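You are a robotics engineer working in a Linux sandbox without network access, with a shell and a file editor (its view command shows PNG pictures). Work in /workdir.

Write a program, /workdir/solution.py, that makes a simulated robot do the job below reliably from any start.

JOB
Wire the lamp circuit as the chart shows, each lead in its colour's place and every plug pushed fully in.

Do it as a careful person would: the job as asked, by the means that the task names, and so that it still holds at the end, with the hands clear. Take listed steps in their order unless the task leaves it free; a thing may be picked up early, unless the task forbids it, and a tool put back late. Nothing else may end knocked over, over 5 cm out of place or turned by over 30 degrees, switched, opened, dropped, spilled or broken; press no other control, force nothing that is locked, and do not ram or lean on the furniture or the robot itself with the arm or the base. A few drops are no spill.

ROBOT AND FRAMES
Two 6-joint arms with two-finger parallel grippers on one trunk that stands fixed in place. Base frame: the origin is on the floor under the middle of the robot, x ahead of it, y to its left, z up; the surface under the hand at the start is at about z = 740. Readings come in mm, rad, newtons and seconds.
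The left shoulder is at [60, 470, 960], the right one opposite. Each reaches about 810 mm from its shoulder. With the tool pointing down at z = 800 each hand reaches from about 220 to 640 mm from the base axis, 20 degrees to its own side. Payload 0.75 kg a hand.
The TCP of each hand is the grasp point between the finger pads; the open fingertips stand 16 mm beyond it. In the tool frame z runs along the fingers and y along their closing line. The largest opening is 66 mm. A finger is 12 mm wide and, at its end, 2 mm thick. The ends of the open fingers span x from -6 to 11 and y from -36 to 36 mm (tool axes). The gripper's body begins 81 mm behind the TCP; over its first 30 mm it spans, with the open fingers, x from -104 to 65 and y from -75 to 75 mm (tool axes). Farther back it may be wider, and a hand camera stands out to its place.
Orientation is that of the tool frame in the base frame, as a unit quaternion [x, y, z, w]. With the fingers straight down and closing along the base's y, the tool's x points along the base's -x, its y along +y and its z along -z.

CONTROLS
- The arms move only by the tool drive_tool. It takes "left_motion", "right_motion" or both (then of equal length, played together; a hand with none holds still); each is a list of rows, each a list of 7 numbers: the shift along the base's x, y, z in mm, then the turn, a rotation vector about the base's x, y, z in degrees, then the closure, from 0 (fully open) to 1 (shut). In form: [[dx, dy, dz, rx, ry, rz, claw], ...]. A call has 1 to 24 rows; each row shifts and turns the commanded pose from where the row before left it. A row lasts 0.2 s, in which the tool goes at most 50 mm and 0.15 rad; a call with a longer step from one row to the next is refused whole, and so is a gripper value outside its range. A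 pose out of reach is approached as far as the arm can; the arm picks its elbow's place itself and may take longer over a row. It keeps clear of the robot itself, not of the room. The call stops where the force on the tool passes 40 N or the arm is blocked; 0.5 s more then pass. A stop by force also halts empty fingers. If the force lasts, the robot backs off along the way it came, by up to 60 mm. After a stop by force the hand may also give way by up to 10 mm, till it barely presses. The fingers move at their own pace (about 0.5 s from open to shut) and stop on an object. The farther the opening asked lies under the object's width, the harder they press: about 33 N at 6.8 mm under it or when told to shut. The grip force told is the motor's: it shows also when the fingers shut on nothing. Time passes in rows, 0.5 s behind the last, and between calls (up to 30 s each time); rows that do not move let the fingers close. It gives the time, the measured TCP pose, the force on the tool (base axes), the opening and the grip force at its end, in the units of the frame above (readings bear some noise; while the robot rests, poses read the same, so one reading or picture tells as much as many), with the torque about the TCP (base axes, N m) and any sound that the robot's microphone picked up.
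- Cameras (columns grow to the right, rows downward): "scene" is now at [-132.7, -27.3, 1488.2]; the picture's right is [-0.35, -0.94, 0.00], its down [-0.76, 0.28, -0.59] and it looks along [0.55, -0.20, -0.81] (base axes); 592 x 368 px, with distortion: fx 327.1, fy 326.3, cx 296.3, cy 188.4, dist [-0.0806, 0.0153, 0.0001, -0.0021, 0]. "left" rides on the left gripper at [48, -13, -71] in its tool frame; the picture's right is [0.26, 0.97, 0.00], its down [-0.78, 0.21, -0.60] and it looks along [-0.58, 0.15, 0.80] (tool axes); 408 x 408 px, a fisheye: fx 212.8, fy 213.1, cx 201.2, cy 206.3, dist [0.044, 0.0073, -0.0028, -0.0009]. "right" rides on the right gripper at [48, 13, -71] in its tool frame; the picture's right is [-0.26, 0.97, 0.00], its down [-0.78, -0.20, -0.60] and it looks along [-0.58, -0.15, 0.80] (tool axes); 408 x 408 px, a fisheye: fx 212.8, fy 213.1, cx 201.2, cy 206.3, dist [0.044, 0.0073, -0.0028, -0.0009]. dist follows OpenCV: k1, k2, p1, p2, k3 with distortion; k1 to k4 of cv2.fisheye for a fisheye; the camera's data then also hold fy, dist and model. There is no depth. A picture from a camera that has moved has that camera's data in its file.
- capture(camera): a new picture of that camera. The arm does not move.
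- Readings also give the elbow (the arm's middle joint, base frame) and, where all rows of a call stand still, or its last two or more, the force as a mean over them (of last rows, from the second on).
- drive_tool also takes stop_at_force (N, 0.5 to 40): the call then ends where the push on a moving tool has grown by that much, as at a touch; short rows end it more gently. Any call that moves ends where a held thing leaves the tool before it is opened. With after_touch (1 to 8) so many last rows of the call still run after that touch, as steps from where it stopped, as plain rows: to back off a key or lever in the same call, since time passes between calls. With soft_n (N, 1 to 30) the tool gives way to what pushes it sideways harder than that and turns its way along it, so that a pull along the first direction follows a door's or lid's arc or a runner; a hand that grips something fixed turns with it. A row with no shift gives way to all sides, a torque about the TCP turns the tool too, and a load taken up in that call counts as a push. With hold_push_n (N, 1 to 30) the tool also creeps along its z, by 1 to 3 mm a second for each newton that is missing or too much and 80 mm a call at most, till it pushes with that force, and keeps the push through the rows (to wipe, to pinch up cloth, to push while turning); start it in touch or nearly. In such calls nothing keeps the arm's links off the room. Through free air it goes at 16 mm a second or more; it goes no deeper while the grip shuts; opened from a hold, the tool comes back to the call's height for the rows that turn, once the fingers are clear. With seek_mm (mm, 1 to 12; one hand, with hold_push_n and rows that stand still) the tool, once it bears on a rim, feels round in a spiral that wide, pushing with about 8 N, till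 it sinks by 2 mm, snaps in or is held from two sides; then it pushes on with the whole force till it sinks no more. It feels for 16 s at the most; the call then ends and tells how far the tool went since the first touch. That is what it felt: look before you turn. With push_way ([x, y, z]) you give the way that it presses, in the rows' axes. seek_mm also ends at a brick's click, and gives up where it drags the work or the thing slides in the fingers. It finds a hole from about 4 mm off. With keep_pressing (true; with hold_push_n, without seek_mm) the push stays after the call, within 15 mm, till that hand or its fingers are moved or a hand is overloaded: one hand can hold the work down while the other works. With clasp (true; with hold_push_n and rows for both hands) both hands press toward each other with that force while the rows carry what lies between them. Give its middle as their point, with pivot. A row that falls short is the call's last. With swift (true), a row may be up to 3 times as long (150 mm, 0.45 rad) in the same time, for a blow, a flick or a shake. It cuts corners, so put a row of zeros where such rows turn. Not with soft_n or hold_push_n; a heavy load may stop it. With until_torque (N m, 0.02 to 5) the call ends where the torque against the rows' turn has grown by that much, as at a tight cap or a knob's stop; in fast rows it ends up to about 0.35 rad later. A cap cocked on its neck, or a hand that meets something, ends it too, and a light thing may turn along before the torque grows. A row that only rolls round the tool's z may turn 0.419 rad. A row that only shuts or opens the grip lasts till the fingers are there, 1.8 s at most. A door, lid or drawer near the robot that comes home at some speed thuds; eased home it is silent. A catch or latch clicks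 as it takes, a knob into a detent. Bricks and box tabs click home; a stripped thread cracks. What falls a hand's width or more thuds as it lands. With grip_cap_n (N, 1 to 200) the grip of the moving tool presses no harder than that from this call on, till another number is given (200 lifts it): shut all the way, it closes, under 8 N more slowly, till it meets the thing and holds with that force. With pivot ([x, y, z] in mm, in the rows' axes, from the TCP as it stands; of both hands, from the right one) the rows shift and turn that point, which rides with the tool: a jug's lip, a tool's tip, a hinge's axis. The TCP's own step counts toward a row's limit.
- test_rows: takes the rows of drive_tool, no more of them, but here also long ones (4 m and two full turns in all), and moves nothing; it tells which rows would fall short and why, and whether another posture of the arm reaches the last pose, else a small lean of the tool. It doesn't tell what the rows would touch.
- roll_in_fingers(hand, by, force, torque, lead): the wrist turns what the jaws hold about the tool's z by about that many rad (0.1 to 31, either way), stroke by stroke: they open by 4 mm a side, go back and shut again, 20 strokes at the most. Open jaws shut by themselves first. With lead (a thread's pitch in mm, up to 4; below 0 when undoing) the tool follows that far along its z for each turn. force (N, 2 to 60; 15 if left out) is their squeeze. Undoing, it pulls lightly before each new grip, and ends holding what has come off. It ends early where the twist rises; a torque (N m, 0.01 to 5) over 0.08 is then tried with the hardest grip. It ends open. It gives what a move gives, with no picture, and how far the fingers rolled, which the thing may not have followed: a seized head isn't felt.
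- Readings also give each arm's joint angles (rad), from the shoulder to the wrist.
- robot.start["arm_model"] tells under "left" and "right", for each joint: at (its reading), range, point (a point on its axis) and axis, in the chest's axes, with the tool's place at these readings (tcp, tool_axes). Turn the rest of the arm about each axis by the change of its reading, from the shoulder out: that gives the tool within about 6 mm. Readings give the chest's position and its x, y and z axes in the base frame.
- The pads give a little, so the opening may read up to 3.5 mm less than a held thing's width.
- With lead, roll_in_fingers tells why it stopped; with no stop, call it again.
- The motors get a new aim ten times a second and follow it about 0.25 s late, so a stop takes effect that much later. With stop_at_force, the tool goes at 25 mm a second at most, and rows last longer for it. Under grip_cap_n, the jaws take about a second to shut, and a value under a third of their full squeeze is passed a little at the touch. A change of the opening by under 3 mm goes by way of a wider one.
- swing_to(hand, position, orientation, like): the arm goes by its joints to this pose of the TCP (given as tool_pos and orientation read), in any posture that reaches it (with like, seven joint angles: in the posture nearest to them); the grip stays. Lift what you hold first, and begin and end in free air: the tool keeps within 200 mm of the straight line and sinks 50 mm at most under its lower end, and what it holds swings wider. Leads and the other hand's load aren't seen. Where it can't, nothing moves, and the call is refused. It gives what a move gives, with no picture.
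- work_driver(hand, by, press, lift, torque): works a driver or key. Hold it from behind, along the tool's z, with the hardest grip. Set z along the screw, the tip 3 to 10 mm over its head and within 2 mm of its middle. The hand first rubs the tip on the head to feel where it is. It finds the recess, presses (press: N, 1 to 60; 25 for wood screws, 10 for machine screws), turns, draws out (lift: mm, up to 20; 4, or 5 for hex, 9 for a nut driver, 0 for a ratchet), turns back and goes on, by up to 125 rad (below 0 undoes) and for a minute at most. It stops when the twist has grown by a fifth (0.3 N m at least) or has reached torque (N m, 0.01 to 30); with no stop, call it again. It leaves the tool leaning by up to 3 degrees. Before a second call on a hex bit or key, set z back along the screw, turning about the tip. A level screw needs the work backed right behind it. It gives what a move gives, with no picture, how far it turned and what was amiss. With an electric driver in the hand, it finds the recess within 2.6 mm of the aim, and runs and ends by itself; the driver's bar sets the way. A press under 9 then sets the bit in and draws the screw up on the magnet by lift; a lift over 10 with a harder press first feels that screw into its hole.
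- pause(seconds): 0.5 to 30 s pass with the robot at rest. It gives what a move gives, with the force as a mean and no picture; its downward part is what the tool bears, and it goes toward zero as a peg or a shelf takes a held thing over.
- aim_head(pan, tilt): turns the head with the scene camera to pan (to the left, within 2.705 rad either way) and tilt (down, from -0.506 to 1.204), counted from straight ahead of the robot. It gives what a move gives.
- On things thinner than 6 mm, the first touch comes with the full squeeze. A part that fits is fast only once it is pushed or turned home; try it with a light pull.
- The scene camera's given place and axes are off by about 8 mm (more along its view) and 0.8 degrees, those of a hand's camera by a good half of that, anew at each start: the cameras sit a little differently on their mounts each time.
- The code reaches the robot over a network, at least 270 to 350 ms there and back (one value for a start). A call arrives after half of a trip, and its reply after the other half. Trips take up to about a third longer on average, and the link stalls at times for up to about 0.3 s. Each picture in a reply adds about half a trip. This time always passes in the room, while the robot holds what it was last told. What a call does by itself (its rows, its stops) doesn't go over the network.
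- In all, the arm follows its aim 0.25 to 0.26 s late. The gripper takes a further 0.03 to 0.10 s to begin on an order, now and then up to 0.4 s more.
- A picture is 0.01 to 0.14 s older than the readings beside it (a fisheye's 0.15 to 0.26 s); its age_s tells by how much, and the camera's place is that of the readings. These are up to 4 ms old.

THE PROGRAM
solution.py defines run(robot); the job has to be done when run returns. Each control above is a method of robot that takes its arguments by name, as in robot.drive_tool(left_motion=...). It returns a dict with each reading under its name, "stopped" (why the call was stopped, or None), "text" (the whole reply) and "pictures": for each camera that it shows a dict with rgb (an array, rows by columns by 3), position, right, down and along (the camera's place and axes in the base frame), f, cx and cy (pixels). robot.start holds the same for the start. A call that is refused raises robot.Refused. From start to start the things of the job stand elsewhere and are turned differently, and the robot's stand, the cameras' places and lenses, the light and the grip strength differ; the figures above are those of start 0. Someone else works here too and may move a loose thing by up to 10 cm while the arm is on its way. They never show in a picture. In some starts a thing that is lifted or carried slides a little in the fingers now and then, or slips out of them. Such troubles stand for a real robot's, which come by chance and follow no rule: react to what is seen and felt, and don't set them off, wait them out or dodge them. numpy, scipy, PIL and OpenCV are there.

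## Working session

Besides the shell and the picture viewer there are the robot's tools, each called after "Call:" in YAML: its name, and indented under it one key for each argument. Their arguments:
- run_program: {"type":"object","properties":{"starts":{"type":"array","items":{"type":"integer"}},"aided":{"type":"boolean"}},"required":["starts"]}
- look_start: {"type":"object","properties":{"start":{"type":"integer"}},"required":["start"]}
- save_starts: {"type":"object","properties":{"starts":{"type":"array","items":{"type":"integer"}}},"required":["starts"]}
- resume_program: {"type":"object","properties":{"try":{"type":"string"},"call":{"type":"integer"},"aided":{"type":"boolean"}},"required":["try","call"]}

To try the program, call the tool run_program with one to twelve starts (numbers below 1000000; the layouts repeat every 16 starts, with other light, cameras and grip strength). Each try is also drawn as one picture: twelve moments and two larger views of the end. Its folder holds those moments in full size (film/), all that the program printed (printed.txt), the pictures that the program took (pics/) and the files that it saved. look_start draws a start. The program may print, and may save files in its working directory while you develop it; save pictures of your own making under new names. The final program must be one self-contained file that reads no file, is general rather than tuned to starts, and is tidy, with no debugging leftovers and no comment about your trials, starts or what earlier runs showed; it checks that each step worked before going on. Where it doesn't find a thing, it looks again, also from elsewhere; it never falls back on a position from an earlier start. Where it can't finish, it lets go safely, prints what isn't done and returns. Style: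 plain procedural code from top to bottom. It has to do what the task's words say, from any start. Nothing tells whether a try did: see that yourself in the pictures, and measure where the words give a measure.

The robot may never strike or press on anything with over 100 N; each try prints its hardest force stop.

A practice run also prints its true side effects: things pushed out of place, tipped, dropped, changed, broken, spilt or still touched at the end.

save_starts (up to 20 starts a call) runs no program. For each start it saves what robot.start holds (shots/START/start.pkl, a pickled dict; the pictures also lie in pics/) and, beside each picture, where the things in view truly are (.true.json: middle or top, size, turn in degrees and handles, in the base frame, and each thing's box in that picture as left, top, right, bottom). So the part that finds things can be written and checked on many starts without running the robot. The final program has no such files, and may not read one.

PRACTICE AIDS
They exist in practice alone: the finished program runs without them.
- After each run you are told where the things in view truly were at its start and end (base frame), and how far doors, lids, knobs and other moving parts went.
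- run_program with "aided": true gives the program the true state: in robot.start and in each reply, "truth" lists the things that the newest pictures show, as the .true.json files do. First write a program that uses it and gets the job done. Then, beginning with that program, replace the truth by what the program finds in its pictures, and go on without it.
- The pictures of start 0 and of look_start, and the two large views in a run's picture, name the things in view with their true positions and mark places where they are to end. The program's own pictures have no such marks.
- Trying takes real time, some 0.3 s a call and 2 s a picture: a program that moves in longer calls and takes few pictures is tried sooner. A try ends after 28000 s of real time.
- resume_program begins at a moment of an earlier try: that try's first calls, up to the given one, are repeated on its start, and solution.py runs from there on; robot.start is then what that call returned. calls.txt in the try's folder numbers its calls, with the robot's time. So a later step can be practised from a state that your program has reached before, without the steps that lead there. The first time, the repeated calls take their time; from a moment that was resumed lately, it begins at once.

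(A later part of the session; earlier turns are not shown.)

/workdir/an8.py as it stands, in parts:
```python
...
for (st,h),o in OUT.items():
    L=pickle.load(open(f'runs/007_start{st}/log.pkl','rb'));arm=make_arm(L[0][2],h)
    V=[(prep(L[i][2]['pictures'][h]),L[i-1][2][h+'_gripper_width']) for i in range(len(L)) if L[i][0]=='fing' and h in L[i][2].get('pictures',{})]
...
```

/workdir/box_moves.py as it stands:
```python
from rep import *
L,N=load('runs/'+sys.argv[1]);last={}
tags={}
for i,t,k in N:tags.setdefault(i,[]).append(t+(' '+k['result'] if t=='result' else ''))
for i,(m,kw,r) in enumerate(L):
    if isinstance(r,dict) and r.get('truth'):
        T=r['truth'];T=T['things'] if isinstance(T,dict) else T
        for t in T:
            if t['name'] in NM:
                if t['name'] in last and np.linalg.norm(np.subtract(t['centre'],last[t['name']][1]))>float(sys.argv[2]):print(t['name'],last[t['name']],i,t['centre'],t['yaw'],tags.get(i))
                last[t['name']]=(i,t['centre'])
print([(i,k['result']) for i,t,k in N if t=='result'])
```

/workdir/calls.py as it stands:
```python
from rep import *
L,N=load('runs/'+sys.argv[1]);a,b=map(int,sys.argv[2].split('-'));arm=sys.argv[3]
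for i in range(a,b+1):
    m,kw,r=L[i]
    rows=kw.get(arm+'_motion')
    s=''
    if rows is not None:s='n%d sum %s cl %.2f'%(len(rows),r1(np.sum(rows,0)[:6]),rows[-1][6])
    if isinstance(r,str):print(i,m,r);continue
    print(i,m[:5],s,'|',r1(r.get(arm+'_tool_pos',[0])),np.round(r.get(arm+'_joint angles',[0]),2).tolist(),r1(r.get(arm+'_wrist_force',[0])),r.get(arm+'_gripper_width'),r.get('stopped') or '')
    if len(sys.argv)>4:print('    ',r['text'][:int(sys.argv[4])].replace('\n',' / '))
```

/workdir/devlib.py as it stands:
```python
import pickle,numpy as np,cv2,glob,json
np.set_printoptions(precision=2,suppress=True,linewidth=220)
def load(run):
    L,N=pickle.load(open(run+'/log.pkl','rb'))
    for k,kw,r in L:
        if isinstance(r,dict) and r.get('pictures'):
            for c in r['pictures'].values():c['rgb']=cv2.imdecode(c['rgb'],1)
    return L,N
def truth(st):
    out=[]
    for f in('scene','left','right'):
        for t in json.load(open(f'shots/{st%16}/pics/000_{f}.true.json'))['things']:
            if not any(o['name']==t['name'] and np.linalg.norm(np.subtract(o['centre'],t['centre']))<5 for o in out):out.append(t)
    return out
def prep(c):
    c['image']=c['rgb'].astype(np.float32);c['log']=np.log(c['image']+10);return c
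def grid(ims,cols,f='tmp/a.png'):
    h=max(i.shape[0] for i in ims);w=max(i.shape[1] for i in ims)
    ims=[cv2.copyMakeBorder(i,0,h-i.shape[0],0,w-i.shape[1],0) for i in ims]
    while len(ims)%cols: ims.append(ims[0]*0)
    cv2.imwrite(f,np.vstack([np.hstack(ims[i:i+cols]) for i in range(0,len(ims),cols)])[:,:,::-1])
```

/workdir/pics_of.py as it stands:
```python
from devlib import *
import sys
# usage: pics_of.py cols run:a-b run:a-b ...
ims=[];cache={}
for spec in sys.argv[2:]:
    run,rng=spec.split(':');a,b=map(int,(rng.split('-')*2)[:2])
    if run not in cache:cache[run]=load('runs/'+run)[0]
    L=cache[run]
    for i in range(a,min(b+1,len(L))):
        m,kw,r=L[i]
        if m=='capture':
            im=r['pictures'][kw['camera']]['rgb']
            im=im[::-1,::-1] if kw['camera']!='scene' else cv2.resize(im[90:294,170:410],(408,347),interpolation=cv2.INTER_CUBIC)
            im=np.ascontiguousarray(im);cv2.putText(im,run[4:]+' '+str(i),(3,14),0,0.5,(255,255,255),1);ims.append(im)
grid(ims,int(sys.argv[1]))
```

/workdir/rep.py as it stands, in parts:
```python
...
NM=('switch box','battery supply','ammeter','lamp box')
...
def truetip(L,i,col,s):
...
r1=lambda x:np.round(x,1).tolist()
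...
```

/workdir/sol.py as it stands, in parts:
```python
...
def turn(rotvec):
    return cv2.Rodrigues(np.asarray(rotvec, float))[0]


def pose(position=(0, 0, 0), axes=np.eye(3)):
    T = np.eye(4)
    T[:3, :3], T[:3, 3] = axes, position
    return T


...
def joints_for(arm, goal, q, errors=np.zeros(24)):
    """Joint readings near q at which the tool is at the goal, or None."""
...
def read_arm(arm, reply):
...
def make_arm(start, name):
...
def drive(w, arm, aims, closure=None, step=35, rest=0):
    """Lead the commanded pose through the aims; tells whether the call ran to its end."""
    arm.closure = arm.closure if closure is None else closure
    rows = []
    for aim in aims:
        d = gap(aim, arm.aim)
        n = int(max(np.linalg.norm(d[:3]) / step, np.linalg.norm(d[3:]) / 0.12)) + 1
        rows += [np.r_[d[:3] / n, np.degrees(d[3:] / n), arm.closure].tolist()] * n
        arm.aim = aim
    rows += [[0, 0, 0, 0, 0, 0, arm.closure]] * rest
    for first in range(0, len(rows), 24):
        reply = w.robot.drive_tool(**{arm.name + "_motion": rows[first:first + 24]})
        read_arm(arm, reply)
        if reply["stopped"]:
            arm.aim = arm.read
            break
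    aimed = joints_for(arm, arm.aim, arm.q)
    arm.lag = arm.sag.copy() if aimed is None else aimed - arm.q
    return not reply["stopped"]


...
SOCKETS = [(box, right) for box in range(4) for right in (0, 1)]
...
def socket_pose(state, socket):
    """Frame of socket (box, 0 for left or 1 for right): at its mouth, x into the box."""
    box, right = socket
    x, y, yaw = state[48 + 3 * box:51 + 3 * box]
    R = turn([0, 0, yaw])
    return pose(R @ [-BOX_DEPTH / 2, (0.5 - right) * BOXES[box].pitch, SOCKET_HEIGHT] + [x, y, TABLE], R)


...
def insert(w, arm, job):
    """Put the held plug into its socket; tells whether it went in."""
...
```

```bash
cd /workdir; python3 - <<'E'
from rep import *
L,N=load('runs/015_start15')
for i in (155,156,157,158,159):
    r=L[i][2];t=r['text'].split('\n');print(i,[x for x in t if not x.startswith(('left_','right_','time_s','chest','head'))],[k for k in r if not k.startswith(('left_','right_'))])
# all distinct extra text lines
import re,collections
C=collections.Counter()
for run in glob.glob('runs/015_*'):
    L,N=pickle.load(open(run+'/log.pkl','rb'))
    for m,kw,r in L:
        if isinstance(r,dict) and m=='drive_tool':
            for x in r['text'].split('\n'):
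                if not x.startswith(('left_','right_','time_s','chest','head')):C[re.sub(r'-?\d+\.?\d*','#',x)[:230]]+=1
for k,v in C.most_common(30):print(v,k)
E
```

```text
155 ["right joints allow a turn about the tool's z of: [1.92, -4.014]"] ['stopped', 'text', 'time_s', "right joints allow a turn about the tool's z of", 'chest position', 'chest axes', 'head pan, tilt', 'truth', 'pictures']
156 ["right joints allow a turn about the tool's z of: [1.92, -4.014]"] ['stopped', 'text', 'time_s', "right joints allow a turn about the tool's z of", 'chest position', 'chest axes', 'head pan, tilt', 'truth', 'pictures']
157 ["right joints allow a turn about the tool's z of: [1.92, -4.014]"] ['stopped', 'text', 'time_s', "right joints allow a turn about the tool's z of", 'chest position', 'chest axes', 'head pan, tilt', 'truth', 'pictures']
158 ["right joints allow a turn about the tool's z of: [1.92, -4.014]"] ['stopped', 'text', 'time_s', "right joints allow a turn about the tool's z of", 'chest position', 'chest axes', 'head pan, tilt', 'truth', 'pictures']
159 ["right joints allow a turn about the tool's z of: [1.92, -4.014]"] ['stopped', 'text', 'time_s', "right joints allow a turn about the tool's z of", 'chest position', 'chest axes', 'head pan, tilt', 'truth', 'pictures']
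1843 right joints allow a turn about the tool's z of: [#, #]
1475 left joints allow a turn about the tool's z of: [#, #]
974 stops so far: #
389 stops so far: #, the hardest at # N
60 heard: snap
4 stopped in row # (right hand): the arm was blocked; the commanded pose is now the measured one
4 stopped in row # (left hand): the arm was blocked; the commanded pose is now the measured one
1 stopped in row # (left hand): the force on the tool passed its limit at # N (the readings are from after the stop); the commanded pose is now the measured one
```

```bash
cd /workdir; cat > an21.py <<'E'
from rep import *
for run in sorted(glob.glob('runs/015_*')+glob.glob('runs/014_*')):
    L,N=pickle.load(open(run+'/log.pkl','rb'))
    aim={a:np.array(L[0][2][a+'_tool_pos']) for a in('left','right')};out=[];prev=0
    for i,(m,kw,r) in enumerate(L):
        if m!='drive_tool' or isinstance(r,str):continue
        for a in aim:
            if a+'_motion' in kw:
                aim[a]=aim[a]+np.sum(kw[a+'_motion'],0)[:3]
                d=np.linalg.norm(aim[a]-r[a+'_tool_pos'])
                if r['stopped']:out.append('%d%s STOP d%.0f %s'%(i,a[0],d,r['stopped'][:25]));aim[a]=np.array(r[a+'_tool_pos'])
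                elif d>76 and len(out)<14:out.append('%d%s:%.0f/%.0f'%(i,a[0],d,r[a+'_wrist_force'][0]))
    print(run[5:],' '.join(out))
E
python3 an21.py
python3 - <<'E'
import sys;sys.path.insert(0,'/workdir')
from rep import *
for run in ['015_start0','015_start15','015_start4']:
    L,N=pickle.load(open('runs/'+run+'/log.pkl','rb'))
    tags={}
    for i,t,k in N:tags.setdefault(i,[]).append((t,k))
    o=[]
    for i,(m,kw,r) in enumerate(L):
        if isinstance(r,dict) and 'snap' in r.get('text',''):
            o.append('%d:%s'%(i,[(t,round(k['depth'],1),round(k['felt'])) if t=='push' else t for t,k in tags.get(i,[])]))
    print(run,' '.join(o).replace('np.float64',''))
print([ (k,v) for k,v in r.items() if 'heard' in k or 'stops' in k])
E
```

```text
014_start0 
014_start1 115r:87/-29
014_start14 134l:77/-31 371r:82/-32
014_start15 222r STOP d94 stopped in row 4 (right h 240r STOP d17 stopped in row 1 (right h 614r:80/-26 615r:81/-31
014_start5 134r:88/-29 326l:79/-30
014_start6 300l:76/-37 336r:78/-24 337r STOP d99 stopped in row 4 (right h 379r:79/-26 380r STOP d96 stopped in row 3 (right h
015_start0 387r:90/-23 388r STOP d98 stopped in row 2 (right h 399r STOP d96 stopped in row 6 (right h
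015_start1 162r:82/-26 163r:82/-26 164r:82/-25 165r:82/-31 174r STOP d93 stopped in row 4 (right h
015_start15 157r:77/-25 158r:90/-23 159r:86/-6 166r:83/-5 168r:86/7 169r:92/5 170r:94/4 171r:93/3 172r:95/-1 173r:90/4 175r:90/1 178r:87/-1 180r:88/-2 182r:89/1
015_start2 238l STOP d9 stopped in row 1 (left ha 384r:77/-33 394r:81/-33 463l STOP d109 stopped in row 8 (left ha
015_start3 110l:78/-28 117l STOP d89 stopped in row 4 (left ha
015_start4 143l:79/-26 441r:82/-31 576l:82/-27 577l:83/-28 587l:92/-22 588l STOP d95 stopped in row 1 (left ha
015_start6 375l:85/-23 376l:83/-26 377l:85/-28 440r:76/-30 447r STOP d88 stopped in row 5 (right h 519r:94/-25 520r:82/-25 521r:85/-26 522r:89/-23 527r:85/-35
015_start7 130l:77/-27 131l:81/-29 140l:80/-25 141l STOP d94 stopped in row 3 (left ha
015_start0 67:[('push', (21.8), 14)] 149:[('push', (19.9), 15)] 193:[('push', (20.6), 14)] 257:[('push', (20.6), 17)] 301:[('push', (21.5), 9)] 384:[('push', (17.3), 6)] 449:[('push', (20.4), 26)] 521:[('push', (18.7), 17)]
015_start15 71:[('push', (19.1), 21)] 237:[('push', (22.8), 9)] 283:[('push', (23.3), 11)] 349:[('push', (21.4), 13)] 407:[('push', (17.5), 7)] 645:[('push', (19.6), 4)]
015_start4 66:[('push', (27.8), 18)] 133:[('push', (19.8), 13)] 178:[('push', (18.9), 7)] 231:[('push', (20.0), 10)] 302:[('push', (22.8), 15)] 366:[('push', (19.1), 18)] 430:[('push', (21.2), 11)] 588:[('push', (18.7), 0)]
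[]
```

```bash
cd /workdir; cat > an22.py <<'E'
from rep import *
import collections
for run in sorted(glob.glob('runs/015_*')+glob.glob('runs/014_*')):
    L,N=pickle.load(open(run+'/log.pkl','rb'))
    snaps=[i for i,(m,kw,r) in enumerate(L) if isinstance(r,dict) and 'heard' in r.get('text','')]
    out=[];last=0
    for i,t,k in N:
        if t=='plan':p=(k['colour'],k['socket'])
        if t=='seat':
            tt=truetip(L,i,*p);s=[j for j in snaps if last<j<=i];last=i
            out.append('%s%d%d:%s%s'%(p[0][0],*p[1],'?' if tt is None else '%.1f'%(16.5-tt[0][0]),'S'*len(s)))
    print(run[5:],len(snaps),' '.join(out))
i=snaps[0];print({k:v for k,v in L[i][2].items() if not k.startswith(('left','right','truth','text','chest'))})
E
python3 an22.py; grep -l heard runs/015_start0/* runs/005_start5/* 2>/dev/null
```

```text
014_start0 6 
014_start1 7 
014_start14 7 
014_start15 7 
014_start5 8 
014_start6 8 
015_start0 8 r01:-1.0S r01:-1.0 r10:-0.7S r10:-0.6 b21:-1.0S b21:-1.0 b30:0.0S b30:0.0 y00:0.0S y00:0.0 b11:-0.1S b11:0.4 y20:6.0 y20:0.0S b31:0.0S b31:0.0
015_start1 8 r01:-0.4S r01:-0.4 r10:-1.0S r10:-1.0 b21:0.0S b21:0.0 b30:-0.7S b30:-0.7 y00:0.0S y00:0.0 b31:-1.0S b31:-0.7 y20:0.0S y20:0.0 b11:0.0S b11:0.0
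015_start15 6 r01:-1.0S r01:-1.0 r10:6.4 b21:4.4 b21:0.9S b30:0.0S b30:-0.6 y00:0.0S y00:0.0 b31:-1.0S b31:0.0 y20:8.2 y20:5.0 y20:3.0 b11:6.0 b11:4.0 b11:-1.0S
015_start2 7 r01:-0.7S r01:-0.7 r10:-1.0S r10:-1.0 b30:0.0S b30:0.0 y00:-1.0S y00:-1.0 b31:0.0S b31:0.0 b21:0.0S b21:0.0 y20:0.0S y20:0.0
015_start3 7 r01:0.0S r01:0.0 r10:0.0S r10:-1.0 b21:0.0S b21:0.0 b30:-1.0S b30:0.0 y00:0.0S y00:0.0 b31:0.0S b31:0.0 y20:0.0S y20:0.0
015_start4 8 r01:0.0S r01:0.0 r10:-0.1S r10:-1.1 b21:-0.6S b21:-0.6 b30:-1.0S b30:-1.0 y00:0.0S y00:0.0 b31:0.0S b31:0.0 y20:0.0S y20:0.0 b11:3.0 b11:0.6S
015_start6 8 r01:0.3S r01:0.3 b21:-0.1S b21:0.0 b30:-1.0S b30:-1.0 y00:2.0 y00:0.0S b31:0.0S b31:0.0 r10:-1.0S r10:-1.0 y20:0.0S y20:0.0 b11:-1.0S b11:-1.0
015_start7 8 r01:0.0S r01:0.0 r10:-1.0S r10:-1.0 b21:-1.0S b21:0.0 b30:-1.0S b30:-1.0 y00:0.0S y00:-1.0 y20:0.0S y20:0.0 b11:0.0S b11:0.0 b31:0.0S b31:0.0
{'stopped': None, 'time_s': 101.9, 'head pan, tilt': [0.0, 0.85], 'heard': 'snap', 'pictures': {}}
runs/015_start0/log.pkl
```

```bash
cd /workdir; cat > an23.py <<'E'
from rep import *
for run in ['015_start15','015_start0','015_start6','015_start4','015_start7','015_start1','014_start5','015_start2']:
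    L,N=pickle.load(open('runs/'+run+'/log.pkl','rb'))
    st=L[0][2];st['pictures']={k:v for k,v in st['pictures'].items()}
    arms={a:make_arm(st,a) for a in('left','right')}
    for i,(m,kw,r) in enumerate(L):
        if m!='drive_tool' or isinstance(r,str):continue
        for a,arm in arms.items():
            if a+'_motion' in kw:
                q0=arm.q;T=arm.aim;read_arm(arm,r);ds=[]
                for row in kw[a+'_motion']:
                    T=pose(T[:3,3]+row[:3],turn(np.radians(row[3:6]))@T[:3,:3]);ds.append(T)
                arm.aim=T;d=np.linalg.norm(T[:3,3]-arm.read[:3,3])
                if r['stopped']:
                    k=int(r['stopped'].split()[3]);T=ds[k-1];d=np.linalg.norm(T[:3,3]-arm.read[:3,3]);arm.aim=arm.read
                if (d>84 or r['stopped']) and not(run=='015_start15' and i>160):
                    q=joints_for(arm,T,arm.q)
                    print(run[4:],i,a[0],'d%.0f'%d,None if q is None else np.round(q-arm.q,3).tolist(),r1(arm.force),'rows',len(ds),(r['stopped'] or '')[8:50])
E
python3 an23.py
```

```text
start15 158 r d90 [-0.13, 0.009, -0.063, -0.045, 0.003, -0.005] [-22.9, -4.3, 1.2] rows 3 
start15 159 r d86 [-0.124, 0.018, -0.079, -0.041, 0.007, -0.009] [-5.9, -10.7, -1.6] rows 1 
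start0 387 r d90 [-0.135, 0.02, -0.076, -0.026, 0.016, -0.026] [-23.2, -6.4, 4.3] rows 3 
start0 388 r d98 [-0.148, 0.019, -0.072, -0.03, 0.012, -0.026] [0.0, -0.4, 1.0] rows 2 in row 2 (right hand): the arm was blocked
start0 399 r d96 [-0.142, -0.004, -0.015, -0.051, -0.01, 0.011] [3.4, 3.7, 0.7] rows 6 in row 6 (right hand): the arm was blocked
start6 375 l d85 [-0.121, 0.017, -0.072, -0.057, -0.005, 0.003] [-22.7, -2.3, 4.2] rows 3 
start6 377 l d85 [-0.121, 0.017, -0.072, -0.057, -0.006, 0.003] [-27.8, 3.1, 6.6] rows 1 
start6 447 r d88 [-0.123, 0.016, -0.079, -0.059, 0.008, 0.005] [-4.4, -5.6, -1.4] rows 5 in row 5 (right hand): the arm was blocked
start6 519 r d94 [-0.131, -0.003, -0.019, -0.03, -0.021, -0.012] [-24.7, -3.7, 5.7] rows 6 
start6 521 r d85 [-0.119, -0.001, -0.019, -0.026, -0.02, -0.012] [-26.2, -7.9, 7.8] rows 1 
start6 522 r d89 [-0.125, -0.002, -0.018, -0.026, -0.021, -0.017] [-22.6, -1.4, 7.4] rows 1 
start6 527 r d85 [-0.119, -0.005, -0.01, -0.024, -0.028, -0.012] [-34.6, -16.8, 7.4] rows 3 
start4 587 l d92 [-0.126, -0.004, -0.073, -0.057, 0.016, 0.002] [-21.8, 1.6, -3.9] rows 7 
start4 588 l d95 [-0.129, -0.005, -0.075, -0.059, 0.022, 0.005] [5.5, -6.8, 0.1] rows 1 in row 1 (left hand): the arm was blocked;
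start7 141 l d94 [-0.145, 0.006, -0.043, -0.057, -0.007, -0.002] [3.1, -5.3, 3.8] rows 3 in row 3 (left hand): the arm was blocked;
start1 174 r d93 [-0.131, 0.032, -0.097, -0.061, 0.006, -0.006] [-5.9, -9.3, 0.8] rows 4 in row 4 (right hand): the arm was blocked
start5 134 r d88 [-0.129, 0.026, -0.083, -0.047, 0.012, -0.008] [-29.1, -7.5, 2.8] rows 5 
start2 238 l d9 [0.001, 0.031, -0.034, 0.001, 0.005, 0.004] [1.4, -0.3, 2.8] rows 4 in row 1 (left hand): the force on the too
start2 463 l d109 [-0.147, -0.024, -0.005, -0.051, -0.037, 0.006] [-4.2, 4.0, 3.0] rows 8 in row 8 (left hand): the arm was blocked;
```

```bash
cd /workdir; python3 box_moves.py 015_start1 4; python3 rep.py 015_start1 8 9 10 11 12 13 14 | grep -v '^ down'
```

```text
ammeter (158, [545.0, 4.0, 802.0]) 159 [549.0, 2.0, 802.0] -89.0 ['push']
switch box (270, [546.0, 303.0, 780.0]) 271 [550.0, 307.0, 780.0] -89.0 ['push']
ammeter (572, [551.0, 3.0, 802.0]) 573 [535.0, 12.0, 802.0] -105.0 None
lamp box (572, [548.0, -141.0, 800.0]) 573 [533.0, -120.0, 800.0] -117.0 None
[(80, 'in'), (127, 'in'), (180, 'in'), (240, 'in'), (293, 'in'), (408, 'in'), (426, 'moved'), (471, 'in'), (479, 'no way'), (482, 'no way'), (486, 'no way'), (491, 'no way'), (515, 'moved'), (535, 'moved'), (558, 'moved'), (608, 'in')]
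== 8 474 black (1, 1) False [439.0, -10.9, 746.0, -20.0]
 aim left ((25, np.float64(35.0)), None)
  look 476 [(1, 1)] [495.0, 133.9] true tip [ -35.3 -162.5  -36. ] yaw -25 box [550.0, 155.0, 0.0]
 hover [435.3, -18.0, 743.7, -24.9] [0.12300000339746475, 0.125, 0.09099999815225601, 0.014999999664723873]
 aim right ((20, np.float64(66.0)), [435.3, -50.0, 746.0, 0.0])
  look 479 [] [495.0, 133.9] true tip [ -35.3 -162.5  -36. ] yaw -25 box [550.0, 155.0, 0.0]
 hover None []
  result 479 {'result': 'no way'}
 survey 482 [7.7, -6.6, 1.6, -0.1, -1.6, 0.1, -2.3, 5.4]
== 9 482 black (1, 1) False [542.5, -75.4, 746.0, 0.0]
 aim right None
 hover None []
  result 482 {'result': 'no way'}
 survey 484 [7.7, -6.6, 1.6, -0.1, -1.6, 0.1, -2.3, 5.4]
== 10 484 black (1, 1) True [520.0, 248.6, 746.0, -170.0]
 aim left None
  look 486 [(1, 1)] [495.1, 133.9] true tip [ -35.3 -162.5  -36. ] yaw -25 box [550.0, 155.0, 0.0]
 hover None []
  result 486 {'result': 'no way'}
 survey 489 [7.7, -6.6, 1.6, -0.1, -1.6, 0.1, -2.3, 5.4]
== 11 489 black (1, 1) False [542.5, 415.1, 746.0, 0.0]
 aim left ((20, np.float64(40.0)), None)
  look 491 [] [495.1, 133.9] true tip [ -35.3 -162.5  -36. ] yaw -25 box [550.0, 155.0, 0.0]
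 hover None []
  result 491 {'result': 'no way'}
 survey 494 [7.7, -6.6, 1.6, -0.1, -1.6, 0.1, -2.3, 5.4]
== 12 494 black (1, 1) False [439.0, -10.9, 746.0, -20.0]
 aim left ((25, np.float64(35.0)), None)
  look 496 [(1, 1)] [495.0, 133.9] true tip [ -35.3 -162.5  -36. ] yaw -25 box [550.0, 155.0, 0.0]
 hover [435.0, -17.4, 743.4, -25.2] [0.11999999731779099, 0.11999999731779099, 0.07999999821186066, 0.012000000104308128]
 aim left ((20, np.float64(66.0)), [411.0, -49.4, 746.0, 0.0])
  look 498 [(1, 1)] [495.0, 133.9] true tip [ -35.3 -162.5  -36. ] yaw -25 box [550.0, 155.0, 0.0]
 hover [434.1, -17.3, 744.5, -25.1] [0.13099999725818634, 0.1379999965429306, 0.09000000357627869, 0.01600000075995922]
 aim left ((32, np.float64(66.0)), [418.1, -49.3, 746.0, 0.0])
  look 500 [(1, 1)] [495.0, 133.9] true tip [ -35.3 -162.5  -36. ] yaw -25 box [550.0, 155.0, 0.0]
 hover [434.8, -17.5, 744.2, -25.2] [0.12300000339746475, 0.11100000143051147, 0.05700000002980232, 0.00800000037997961]
 way left (32, np.float64(66.0)) [418.8, -49.5, 746.0, 0.0]
  look 503 [(1, 1)] [495.0, 133.9] 
 fit 0.89 [436.0, -17.5, 744.3, -24.9] [0.010999999940395355, 0.028999999165534973, 0.0, 0.0]
  look 508 [] [495.0, 133.9] 
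 shut 6.1 [-48.4, 0.0, 43.6]
  lay 511 {'e': [-1.03, -0.26, 7.15], 'f': [-4.7, 12.6, 1.8], 'width': 5.8}
  lay 512 {'e': [-1.12, -0.15, 0.81], 'f': [-4.5, 9.7, 4.2], 'width': 5.8}
  look 515 [] [495.0, 133.9] true tip [ -55.3 -192.1  -36. ] yaw -20 box [550.0, 155.0, 0.0]
  result 515 {'result': 'moved'}
 survey 518 [7.6, -6.6, 1.6, -0.1, -1.6, 0.1, -2.3, 5.4]
== 13 518 black (1, 1) True [418.0, -43.9, 746.0, -20.0]
 aim right ((32, np.float64(36.0)), [434.0, -35.9, 746.0, 0.0])
  look 520 [] [495.0, 133.9] true tip [ -55.3 -192.1  -36. ] yaw -20 box [550.0, 155.0, 0.0]
 hover [415.1, -50.4, 743.8, -19.7] [0.0, 0.0, 0.14100000262260437, 0.2460000067949295]
 aim right ((20, np.float64(36.0)), [399.1, -58.4, 746.0, 0.0])
  look 522 [] [495.0, 133.9] true tip [ -55.3 -192.1  -36. ] yaw -20 box [550.0, 155.0, 0.0]
 hover [414.9, -50.4, 743.1, -19.6] [0.0, 0.0, 0.10499999672174454, 0.2280000001192093]
 way right (20, np.float64(36.0)) [398.9, -58.4, 746.0, 0.0]
  look 525 [] [495.0, 133.9] 
 fit 0.86 [415.4, -50.5, 744.0, -19.2] [0.0, 0.0, 0.13099999725818634, 0.24300000071525574]
  look 528 [] [495.0, 133.9] 
 shut 11.1 [-31.0, 0.0, 24.2]
  lay 531 {'e': [1.06, 0.31, 12.33], 'f': [3.1, 4.9, -2.1], 'width': 11.1}
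  lay 532 {'e': [1.9, 2.35, 9.53], 'f': [1.1, 0.6, 2.1], 'width': 11.1}
  look 535 [] [495.0, 133.9] true tip [ -74.3 -199.1  -36. ] yaw -20 box [550.0, 155.0, 0.0]
  result 535 {'result': 'moved'}
 survey 538 [7.6, -6.6, 1.6, -0.1, -1.6, 0.1, -2.3, 5.4]
== 14 538 black (1, 1) False [397.0, -49.9, 746.0, -20.0]
 aim left ((20, np.float64(36.0)), None)
  look 540 [(1, 1)] [495.0, 133.9] true tip [ -74.3 -199.1  -36. ] yaw -20 box [550.0, 155.0, 0.0]
 hover [395.3, -56.9, 743.9, -19.3] [0.07000000029802322, 0.0, 0.25699999928474426, 0.008999999612569809]
 aim right ((20, np.float64(26.0)), [371.3, -80.9, 746.0, 0.0])
  look 543 [] [495.0, 133.9] true tip [ -74.3 -199.1  -36. ] yaw -20 box [550.0, 155.0, 0.0]
 hover [396.1, -56.7, 744.5, -19.3] [0.01899999938905239, 0.0, 0.24199999868869781, 0.006000000052154064]
 aim right ((32, np.float64(26.0)), [428.1, -48.7, 746.0, 0.0])
  look 545 [] [495.0, 133.9] true tip [ -74.3 -199.1  -36. ] yaw -20 box [550.0, 155.0, 0.0]
 hover [395.2, -57.4, 744.5, -19.7] [0.0820000022649765, 0.0, 0.2529999911785126, 0.006000000052154064]
 way right (32, np.float64(26.0)) [427.2, -49.4, 746.0, 0.0]
  look 548 [] [495.0, 133.9] 
 fit 0.75 [395.3, -57.3, 745.4, -19.7] [0.15000000596046448, 0.0, 0.20600000023841858, 0.006000000052154064]
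  look 551 [] [495.0, 133.9] 
 shut 10.8 [-16.7, 0.0, 24.8]
  lay 554 {'e': [1.16, -2.5, 11.77], 'f': [-0.7, -3.1, 0.3], 'width': 10.8}
  lay 555 {'e': [1.99, -0.96, 4.31], 'f': [-3.5, -6.1, 3.4], 'width': 10.8}
  look 558 [] [495.0, 133.9] true tip [ -46.3 -195.5  -36. ] yaw -25 box [550.0, 155.0, 0.0]
  result 558 {'result': 'moved'}
 survey 561 [7.6, -6.6, 1.6, -0.1, -1.6, 0.1, -2.3, 5.4]
```

```bash
cd /workdir; python3 calls.py 015_start1 569-575 left; python3 pics_of.py 4 015_start1:429 015_start1:474 015_start1:538 015_start1:561-576 015_start1:611
```

```text
569 drive n1 sum [-0.0, -0.0, -2.5, 0.0, 0.0, 0.0] cl 0.62 | [409.8, -54.1, 760.1] [1.06, 1.03, 0.0, 0.96, -0.34, 0.83, 0.87] [-6.1, 10.8, 5.2] 24.6 
570 drive n1 sum [-0.0, -0.0, -2.5, 0.0, 0.0, 0.0] cl 0.62 | [410.5, -55.6, 759.9] [1.06, 1.03, 0.0, 0.96, -0.34, 0.83, 0.87] [-8.0, 11.7, 7.4] 24.6 
571 captu  | [0] [0] [0] None 
572 drive n4 sum [0, 0, 0, 0, 0, 0] cl 1.00 | [411.5, -55.6, 759.8] [1.06, 1.03, 0.0, 0.96, -0.35, 0.82, 0.87] [-4.8, 8.2, 4.5] 10.9 
573 drive n13 sum [-28.5, 174.6, 56.3, -0.3, 0.7, 21.6] cl 1.00 | [387.2, 115.6, 820.2] [0.96, 0.5, 0.0, 1.78, -0.58, 0.65, 1.39] [0.9, -1.9, 2.3] 10.9 
574 captu  | [0] [0] [0] None 
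575 drive n3 sum [-1.9, 3.6, -4.7, 0.4, 5.2, -2.0] cl 1.00 | [381.3, 124.2, 811.3] [0.93, 0.5, 0.0, 1.78, -0.42, 0.68, 1.19] [-4.5, 5.3, 1.2] 10.9 
```

View /workdir/tmp/a.png

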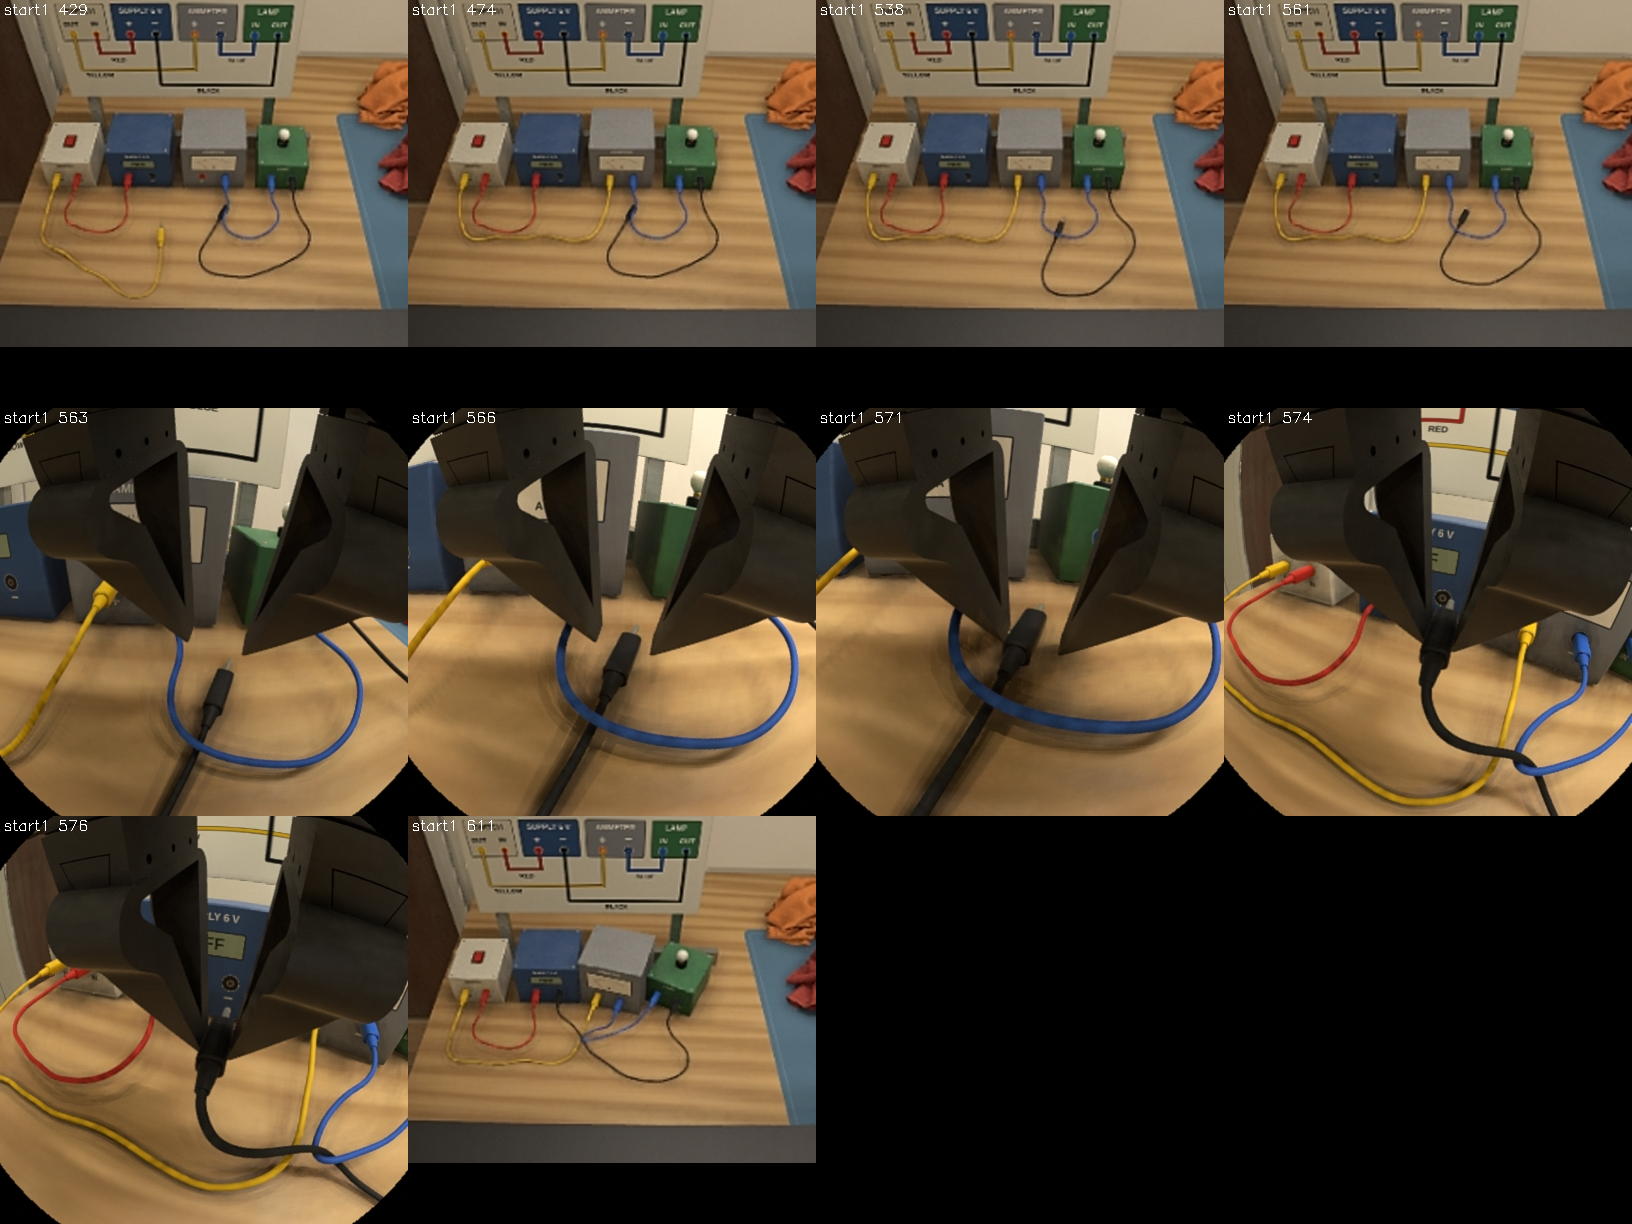

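```bash
cd /workdir; cat > an24.py <<'E'
from rep import *
for st in range(16):
    T=truth(st)
    b={t['name']:t for t in T}
    S=np.zeros(60)
    for k,n in enumerate(NM):S[48+3*k:51+3*k]=b[n]['centre'][:2]+[np.radians(b[n]['yaw']+90)]
    m={s:socket_pose(S,s)[:2,3] for s in SOCKETS}
    P=sorted([t for t in T if 'plug' in t['name']],key=lambda t:-t['centre'][1])
    mid=(m[1,1]+m[2,0])/2
    print('%2d'%st,'mid',mid.round().astype(int),'half %.0f'%(m[1,1][1]-mid[1]),' '.join('%s(%d,%d,%d)'%(t['name'][2] if t['name'][0]=='b' else t['name'][0],*(t['centre'][:2]-mid),t['yaw']+90) for t in P), '| socks',[int(m[s][1]-mid[1]) for s in SOCKETS if s[0] in (0,3)])
E
python3 an24.py; python3 pics_of.py 4 015_start3:396 015_start3:444 015_start2:403 015_start2:423 015_start2:472 015_start2:637 015_start2:754 015_start2:782 015_start4:385 015_start4:450 015_start4:476 015_start4:597 015_start15:457 015_start15:478 015_start15:570 015_start15:659
```

```text
 0 mid [436 -21] half 55 y(-80,258,1) r(-72,225,-9) r(-98,67,-9) y(-76,4,1) a(-55,-46,-2) u(-62,-89,-17) u(-110,-242,-17) a(-63,-300,-2) | socks [240, 196, -198, -242]
 1 mid [488  80] half 51 y(-95,276,-5) r(-85,226,-17) r(-132,73,-17) y(-119,23,-5) a(-52,-44,-29) u(-119,-92,10) u(-93,-250,10) a(-174,-267,-29) | socks [239, 195, -195, -239]
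 2 mid [540  28] half 54 y(-83,283,6) r(-58,225,-4) r(-71,66,-4) y(-56,30,6) a(-97,-21,1) u(-64,-81,-17) u(-111,-234,-17) a(-93,-275,1) | socks [245, 201, -194, -238]
 3 mid [437 -71] half 52 y(-89,277,7) r(-70,228,-10) r(-97,70,-10) y(-59,25,7) a(-75,-52,4) u(-70,-84,-1) u(-74,-244,-1) a(-56,-306,4) | socks [250, 206, -199, -243]
 4 mid [487 -24] half 56 y(-107,294,4) r(-91,241,-6) r(-109,81,-6) y(-89,40,4) a(-151,-4,4) u(-133,-46,15) u(-91,-201,15) a(-134,-258,4) | socks [245, 201, -195, -239]
 5 mid [490  78] half 54 y(-73,271,4) r(-94,213,0) r(-95,53,0) y(-57,17,4) a(-88,-49,-8) u(-97,-88,11) u(-66,-245,11) a(-125,-300,-8) | socks [240, 196, -191, -235]Traceback (most recent call last):
  File "/workdir/an24.py", line 6, in <module>
    for k,n in enumerate(NM):S[48+3*k:51+3*k]=b[n]['centre'][:2]+[np.radians(b[n]['yaw']+90)]
                                              ~^^^
KeyError: 'lamp box'
```

View /workdir/tmp/a.png

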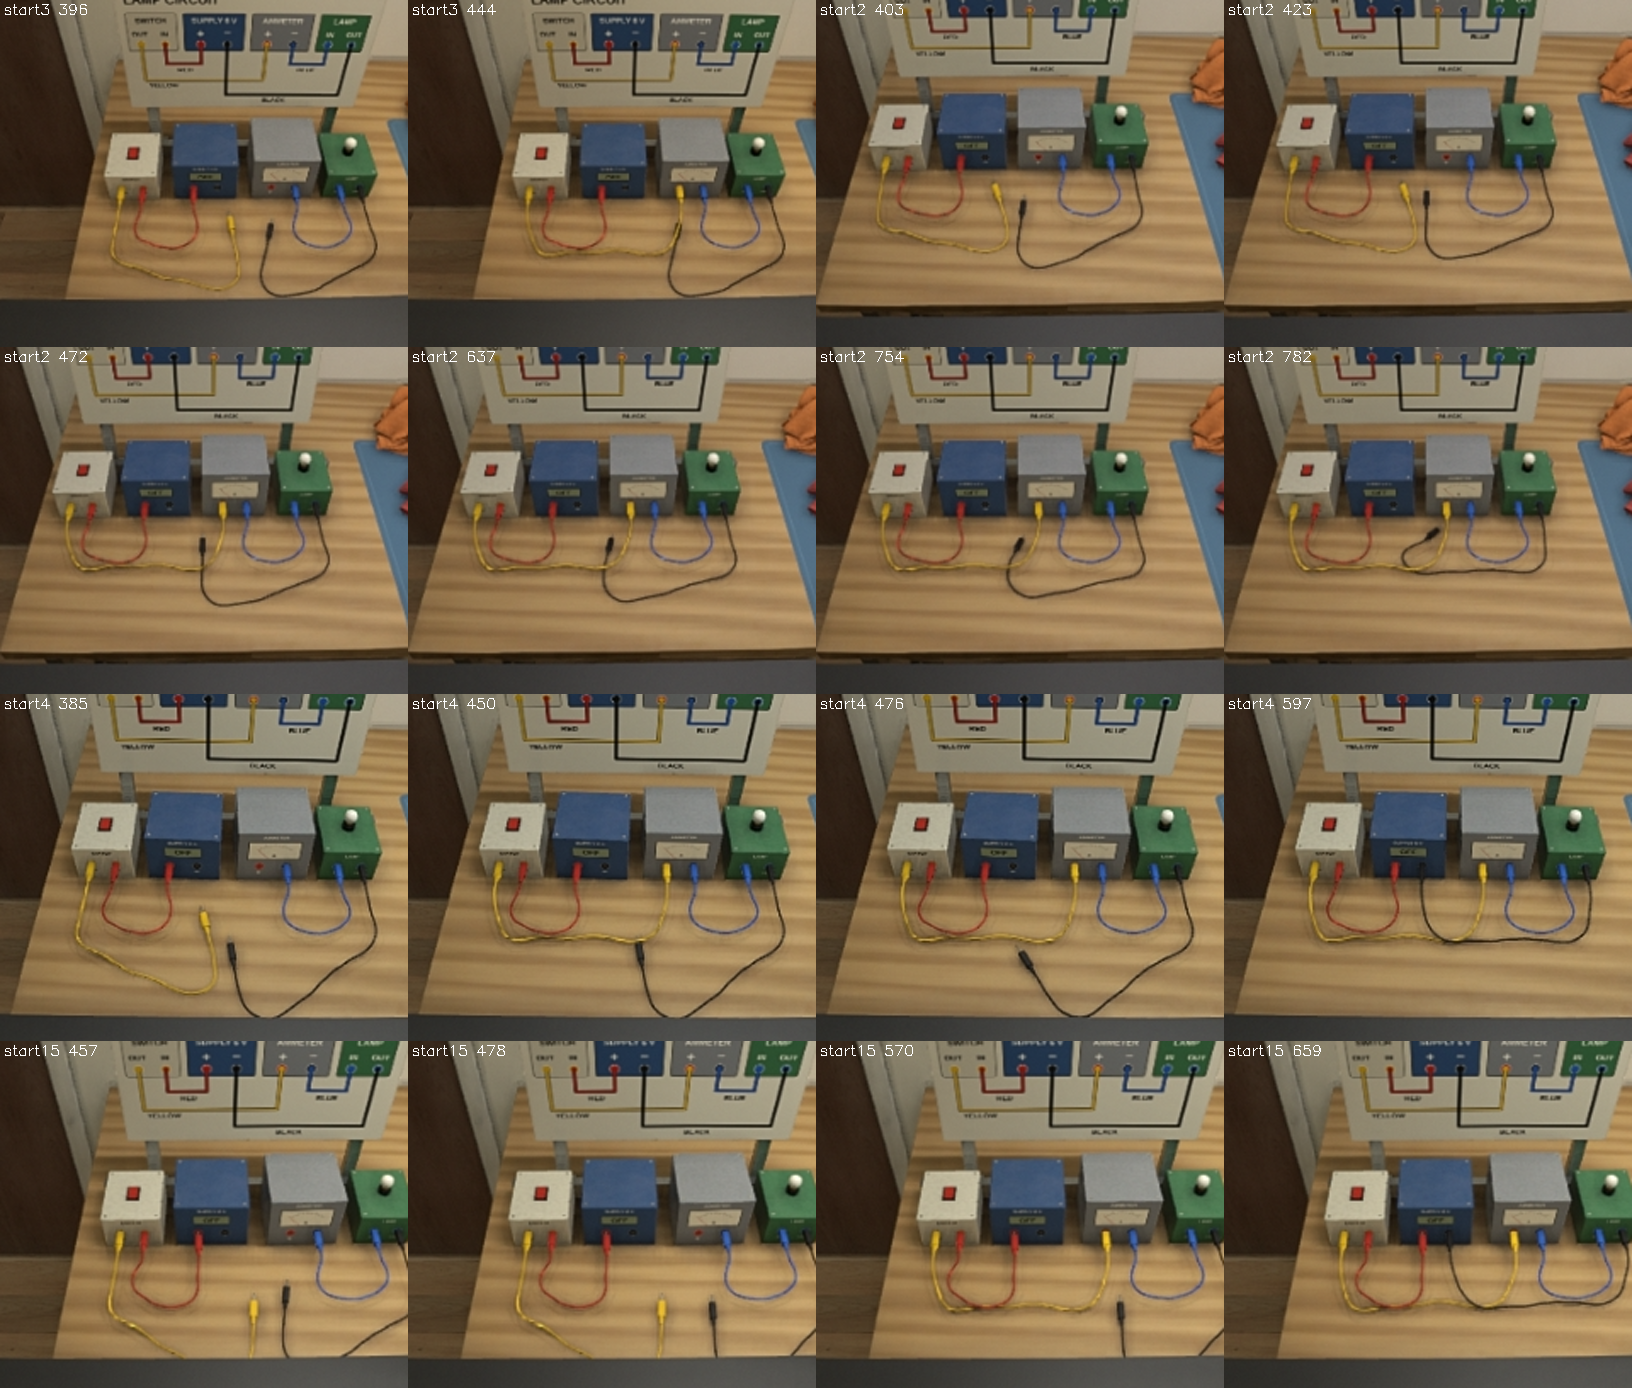

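```bash
cd /workdir; python3 rep.py 015_start2 9 | grep -E 'way|poke|stage|run -2|held|look.*true tip \[ *-?[0-9]\.' | cut -c1-150 | head -70; python3 rep.py 015_start3 6 7 8| grep -E '==|aim|hover|result'; python3 pics_of.py 5 015_start2:472-510
```

```text
 way left (25, np.float64(35.0)) None
 held 0.79 [-1.2, 0.7, -0.0] [0.1, 1.0, 0.6]
  stage 483 {'askew': 0.59, 'step': -8.0, 'seen': False}
 held 0.59 [0.1, -0.5, 0.1] [0.2, -0.2, -0.6]
  stage 485 {'askew': 0.07, 'step': -12.0, 'seen': False}
 held 0.71 [-0.2, 0.2, -0.2] [-0.0, 0.5, 0.3]
  stage 487 {'askew': 0.46, 'step': -12.0, 'seen': False}
 held 0.75 [0.3, -0.1, -0.2] [0.0, -0.2, -0.3]
 held 0.75 [0.1, -0.2, 0.8] [0.1, -1.2, -0.3]
  look 495 [] [548.6, 87.5] true tip [-8.5 -1.5  5. ] yaw -1 box [600.0, 105.0, 0.0]
 held 0.77 [0.1, -0.1, -0.3] [-0.0, -0.1, -0.2]
 run -2 [-2.1, 0.6, -2.9] [-6.8, 5.6, 1.6] [0.0, 0.8, 0.1]
  look 498 [] [548.6, 87.5] true tip [-0.5  1.5 -3. ] yaw -1 box [600.0, 105.0, 0.0]
  poke 501 {'at': [0.94, -3.92], 'went_in': np.False_}
 held 0.66 [-0.0, -0.1, 0.0] [-0.0, -0.2, -0.2]
  stage 504 {'askew': 0.71, 'step': -12.0, 'seen': False}
 held 0.69 [0.3, -0.1, 0.1] [0.1, -0.5, -0.2]
  stage 506 {'askew': 0.32, 'step': -12.0, 'seen': False}
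 held 0.77 [-0.4, 0.4, -0.0] [-0.2, 0.5, 0.5]
  stage 508 {'askew': 0.94, 'step': -8.0, 'seen': False}
 held 0.77 [0.1, -0.3, -0.1] [0.2, -0.1, -0.4]
 held 0.80 [0.1, -0.3, -0.3] [0.1, 0.1, -0.4]
  look 516 [] [548.6, 87.5] true tip [-8.5 -0.5  3. ] yaw -1 box [600.0, 105.0, 0.0]
 held 0.74 [0.3, -0.3, -0.5] [0.2, 0.2, -0.4]
 run -2 [-0.5, -0.1, -0.5] [-7.2, 6.0, 0.7] [0.2, 0.8, 0.5]
  look 519 [] [548.6, 87.5] true tip [ 0.5  0.5 -1. ] yaw -1 box [600.0, 105.0, 0.0]
  poke 522 {'at': [-0.04, -0.79], 'went_in': np.False_}
 held 0.71 [0.0, -0.1, 0.1] [0.0, -0.1, -0.1]
  stage 525 {'askew': 0.34, 'step': -12.0, 'seen': False}
 held 0.68 [-0.0, -0.0, -0.1] [0.0, 0.1, -0.0]
  stage 527 {'askew': 0.12, 'step': -12.0, 'seen': False}
 held 0.71 [-0.0, -0.1, 0.0] [0.1, 0.0, -0.1]
  stage 529 {'askew': 0.18, 'step': -12.0, 'seen': False}
 held 0.82 [0.4, -0.2, -0.3] [0.1, -0.1, -0.4]
 held 0.72 [0.2, -0.0, -0.2] [0.0, -0.0, -0.1]
  look 537 [] [548.6, 87.5] true tip [-8.5 -1.5  5. ] yaw -1 box [600.0, 105.0, 0.0]
 held 0.74 [0.1, 0.0, -0.2] [-0.0, 0.0, -0.0]
 run -2 [-2.0, 0.3, -1.7] [-7.3, 6.7, 0.7] [0.3, 0.1, -0.1]
  look 540 [] [548.6, 87.5] true tip [-0.5  0.5 -2. ] yaw -1 box [600.0, 105.0, 0.0]
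  poke 543 {'at': [0.54, -2.2], 'went_in': np.False_}
 held 0.76 [-0.1, 0.2, 0.2] [-0.2, -0.1, 0.2]
  stage 546 {'askew': 0.23, 'step': -8.0, 'seen': False}
 held 0.72 [0.1, -0.2, 0.1] [0.1, -0.4, -0.3]
  stage 548 {'askew': 0.52, 'step': -12.0, 'seen': False}
 held 0.71 [0.1, 0.1, -0.2] [-0.0, 0.1, 0.1]
  stage 550 {'askew': 0.3, 'step': -12.0, 'seen': False}
 held 0.79 [0.1, -0.2, -0.2] [0.1, -0.0, -0.2]
 held 0.71 [-0.1, 0.1, -0.3] [-0.0, 0.4, 0.1]
  look 558 [] [548.6, 87.5] true tip [-7.5 -2.5  6. ] yaw -1 box [600.0, 105.0, 0.0]
 held 0.80 [0.3, 0.1, -0.6] [0.0, 0.3, -0.1]
 run -2 [-2.1, 1.3, -4.0] [-6.7, 6.5, 2.0] [0.4, 0.6, 0.0]
  look 561 [] [548.6, 87.5] true tip [-0.5  1.5 -4. ] yaw -1 box [600.0, 105.0, 0.0]
  poke 564 {'at': [1.62, -4.5], 'went_in': np.False_}
 held 0.72 [-0.0, -0.0, -0.1] [-0.0, 0.1, -0.0]
  stage 567 {'askew': 0.15, 'step': -12.0, 'seen': False}
 held 0.77 [-0.1, 0.0, 0.2] [-0.0, -0.1, 0.0]
  stage 569 {'askew': 0.42, 'step': -12.0, 'seen': False}
 held 0.79 [-0.1, 0.1, 0.0] [-0.1, 0.1, 0.2]
  stage 571 {'askew': 0.14, 'step': -8.0, 'seen': False}
 held 0.83 [0.1, -0.1, -0.3] [0.1, 0.1, -0.2]
 held 0.80 [0.2, -0.2, -0.4] [0.2, 0.1, -0.3]
  look 579 [] [548.6, 87.5] true tip [-9.5 -1.5  3. ] yaw -1 box [600.0, 105.0, 0.0]
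 held 0.73 [0.3, -0.2, -0.3] [0.2, -0.2, -0.3]
 run -2 [-0.6, -0.3, -0.1] [-7.2, 6.7, 1.7] [0.2, 0.4, 0.2]
  look 582 [] [548.6, 87.5] true tip [ 1.5 -0.5 -1. ] yaw -1 box [600.0, 105.0, 0.0]
  poke 585 {'at': [-0.26, 0.1], 'went_in': np.False_}
 held 0.70 [0.1, -0.0, 0.3] [0.2, -0.7, 0.0]
  stage 588 {'askew': 0.55, 'step': -12.0, 'seen': False}
 held 0.72 [-0.1, 0.1, -0.1] [-0.0, 0.2, 0.0]
  stage 590 {'askew': 0.11, 'step': -8.0, 'seen': False}
== 6 396 yellow (2, 0) False [380.5, -45.0, 746.0, 0.0]
 aim right ((20, np.float64(36.0)), None)
 hover [386.1, -43.6, 744.1, 5.7] [0.0, 0.0, 0.0, 0.0]
  result 441 {'result': 'in'}
== 7 444 black (1, 1) False [494.5, -78.0, 746.0, 0.0]
 aim right None
 hover None []
  result 444 {'result': 'no way'}
== 8 446 black (1, 1) False [469.0, 90.0, 746.0, -180.0]
 aim left None
 hover None []
  result 448 {'result': 'no way'}
```

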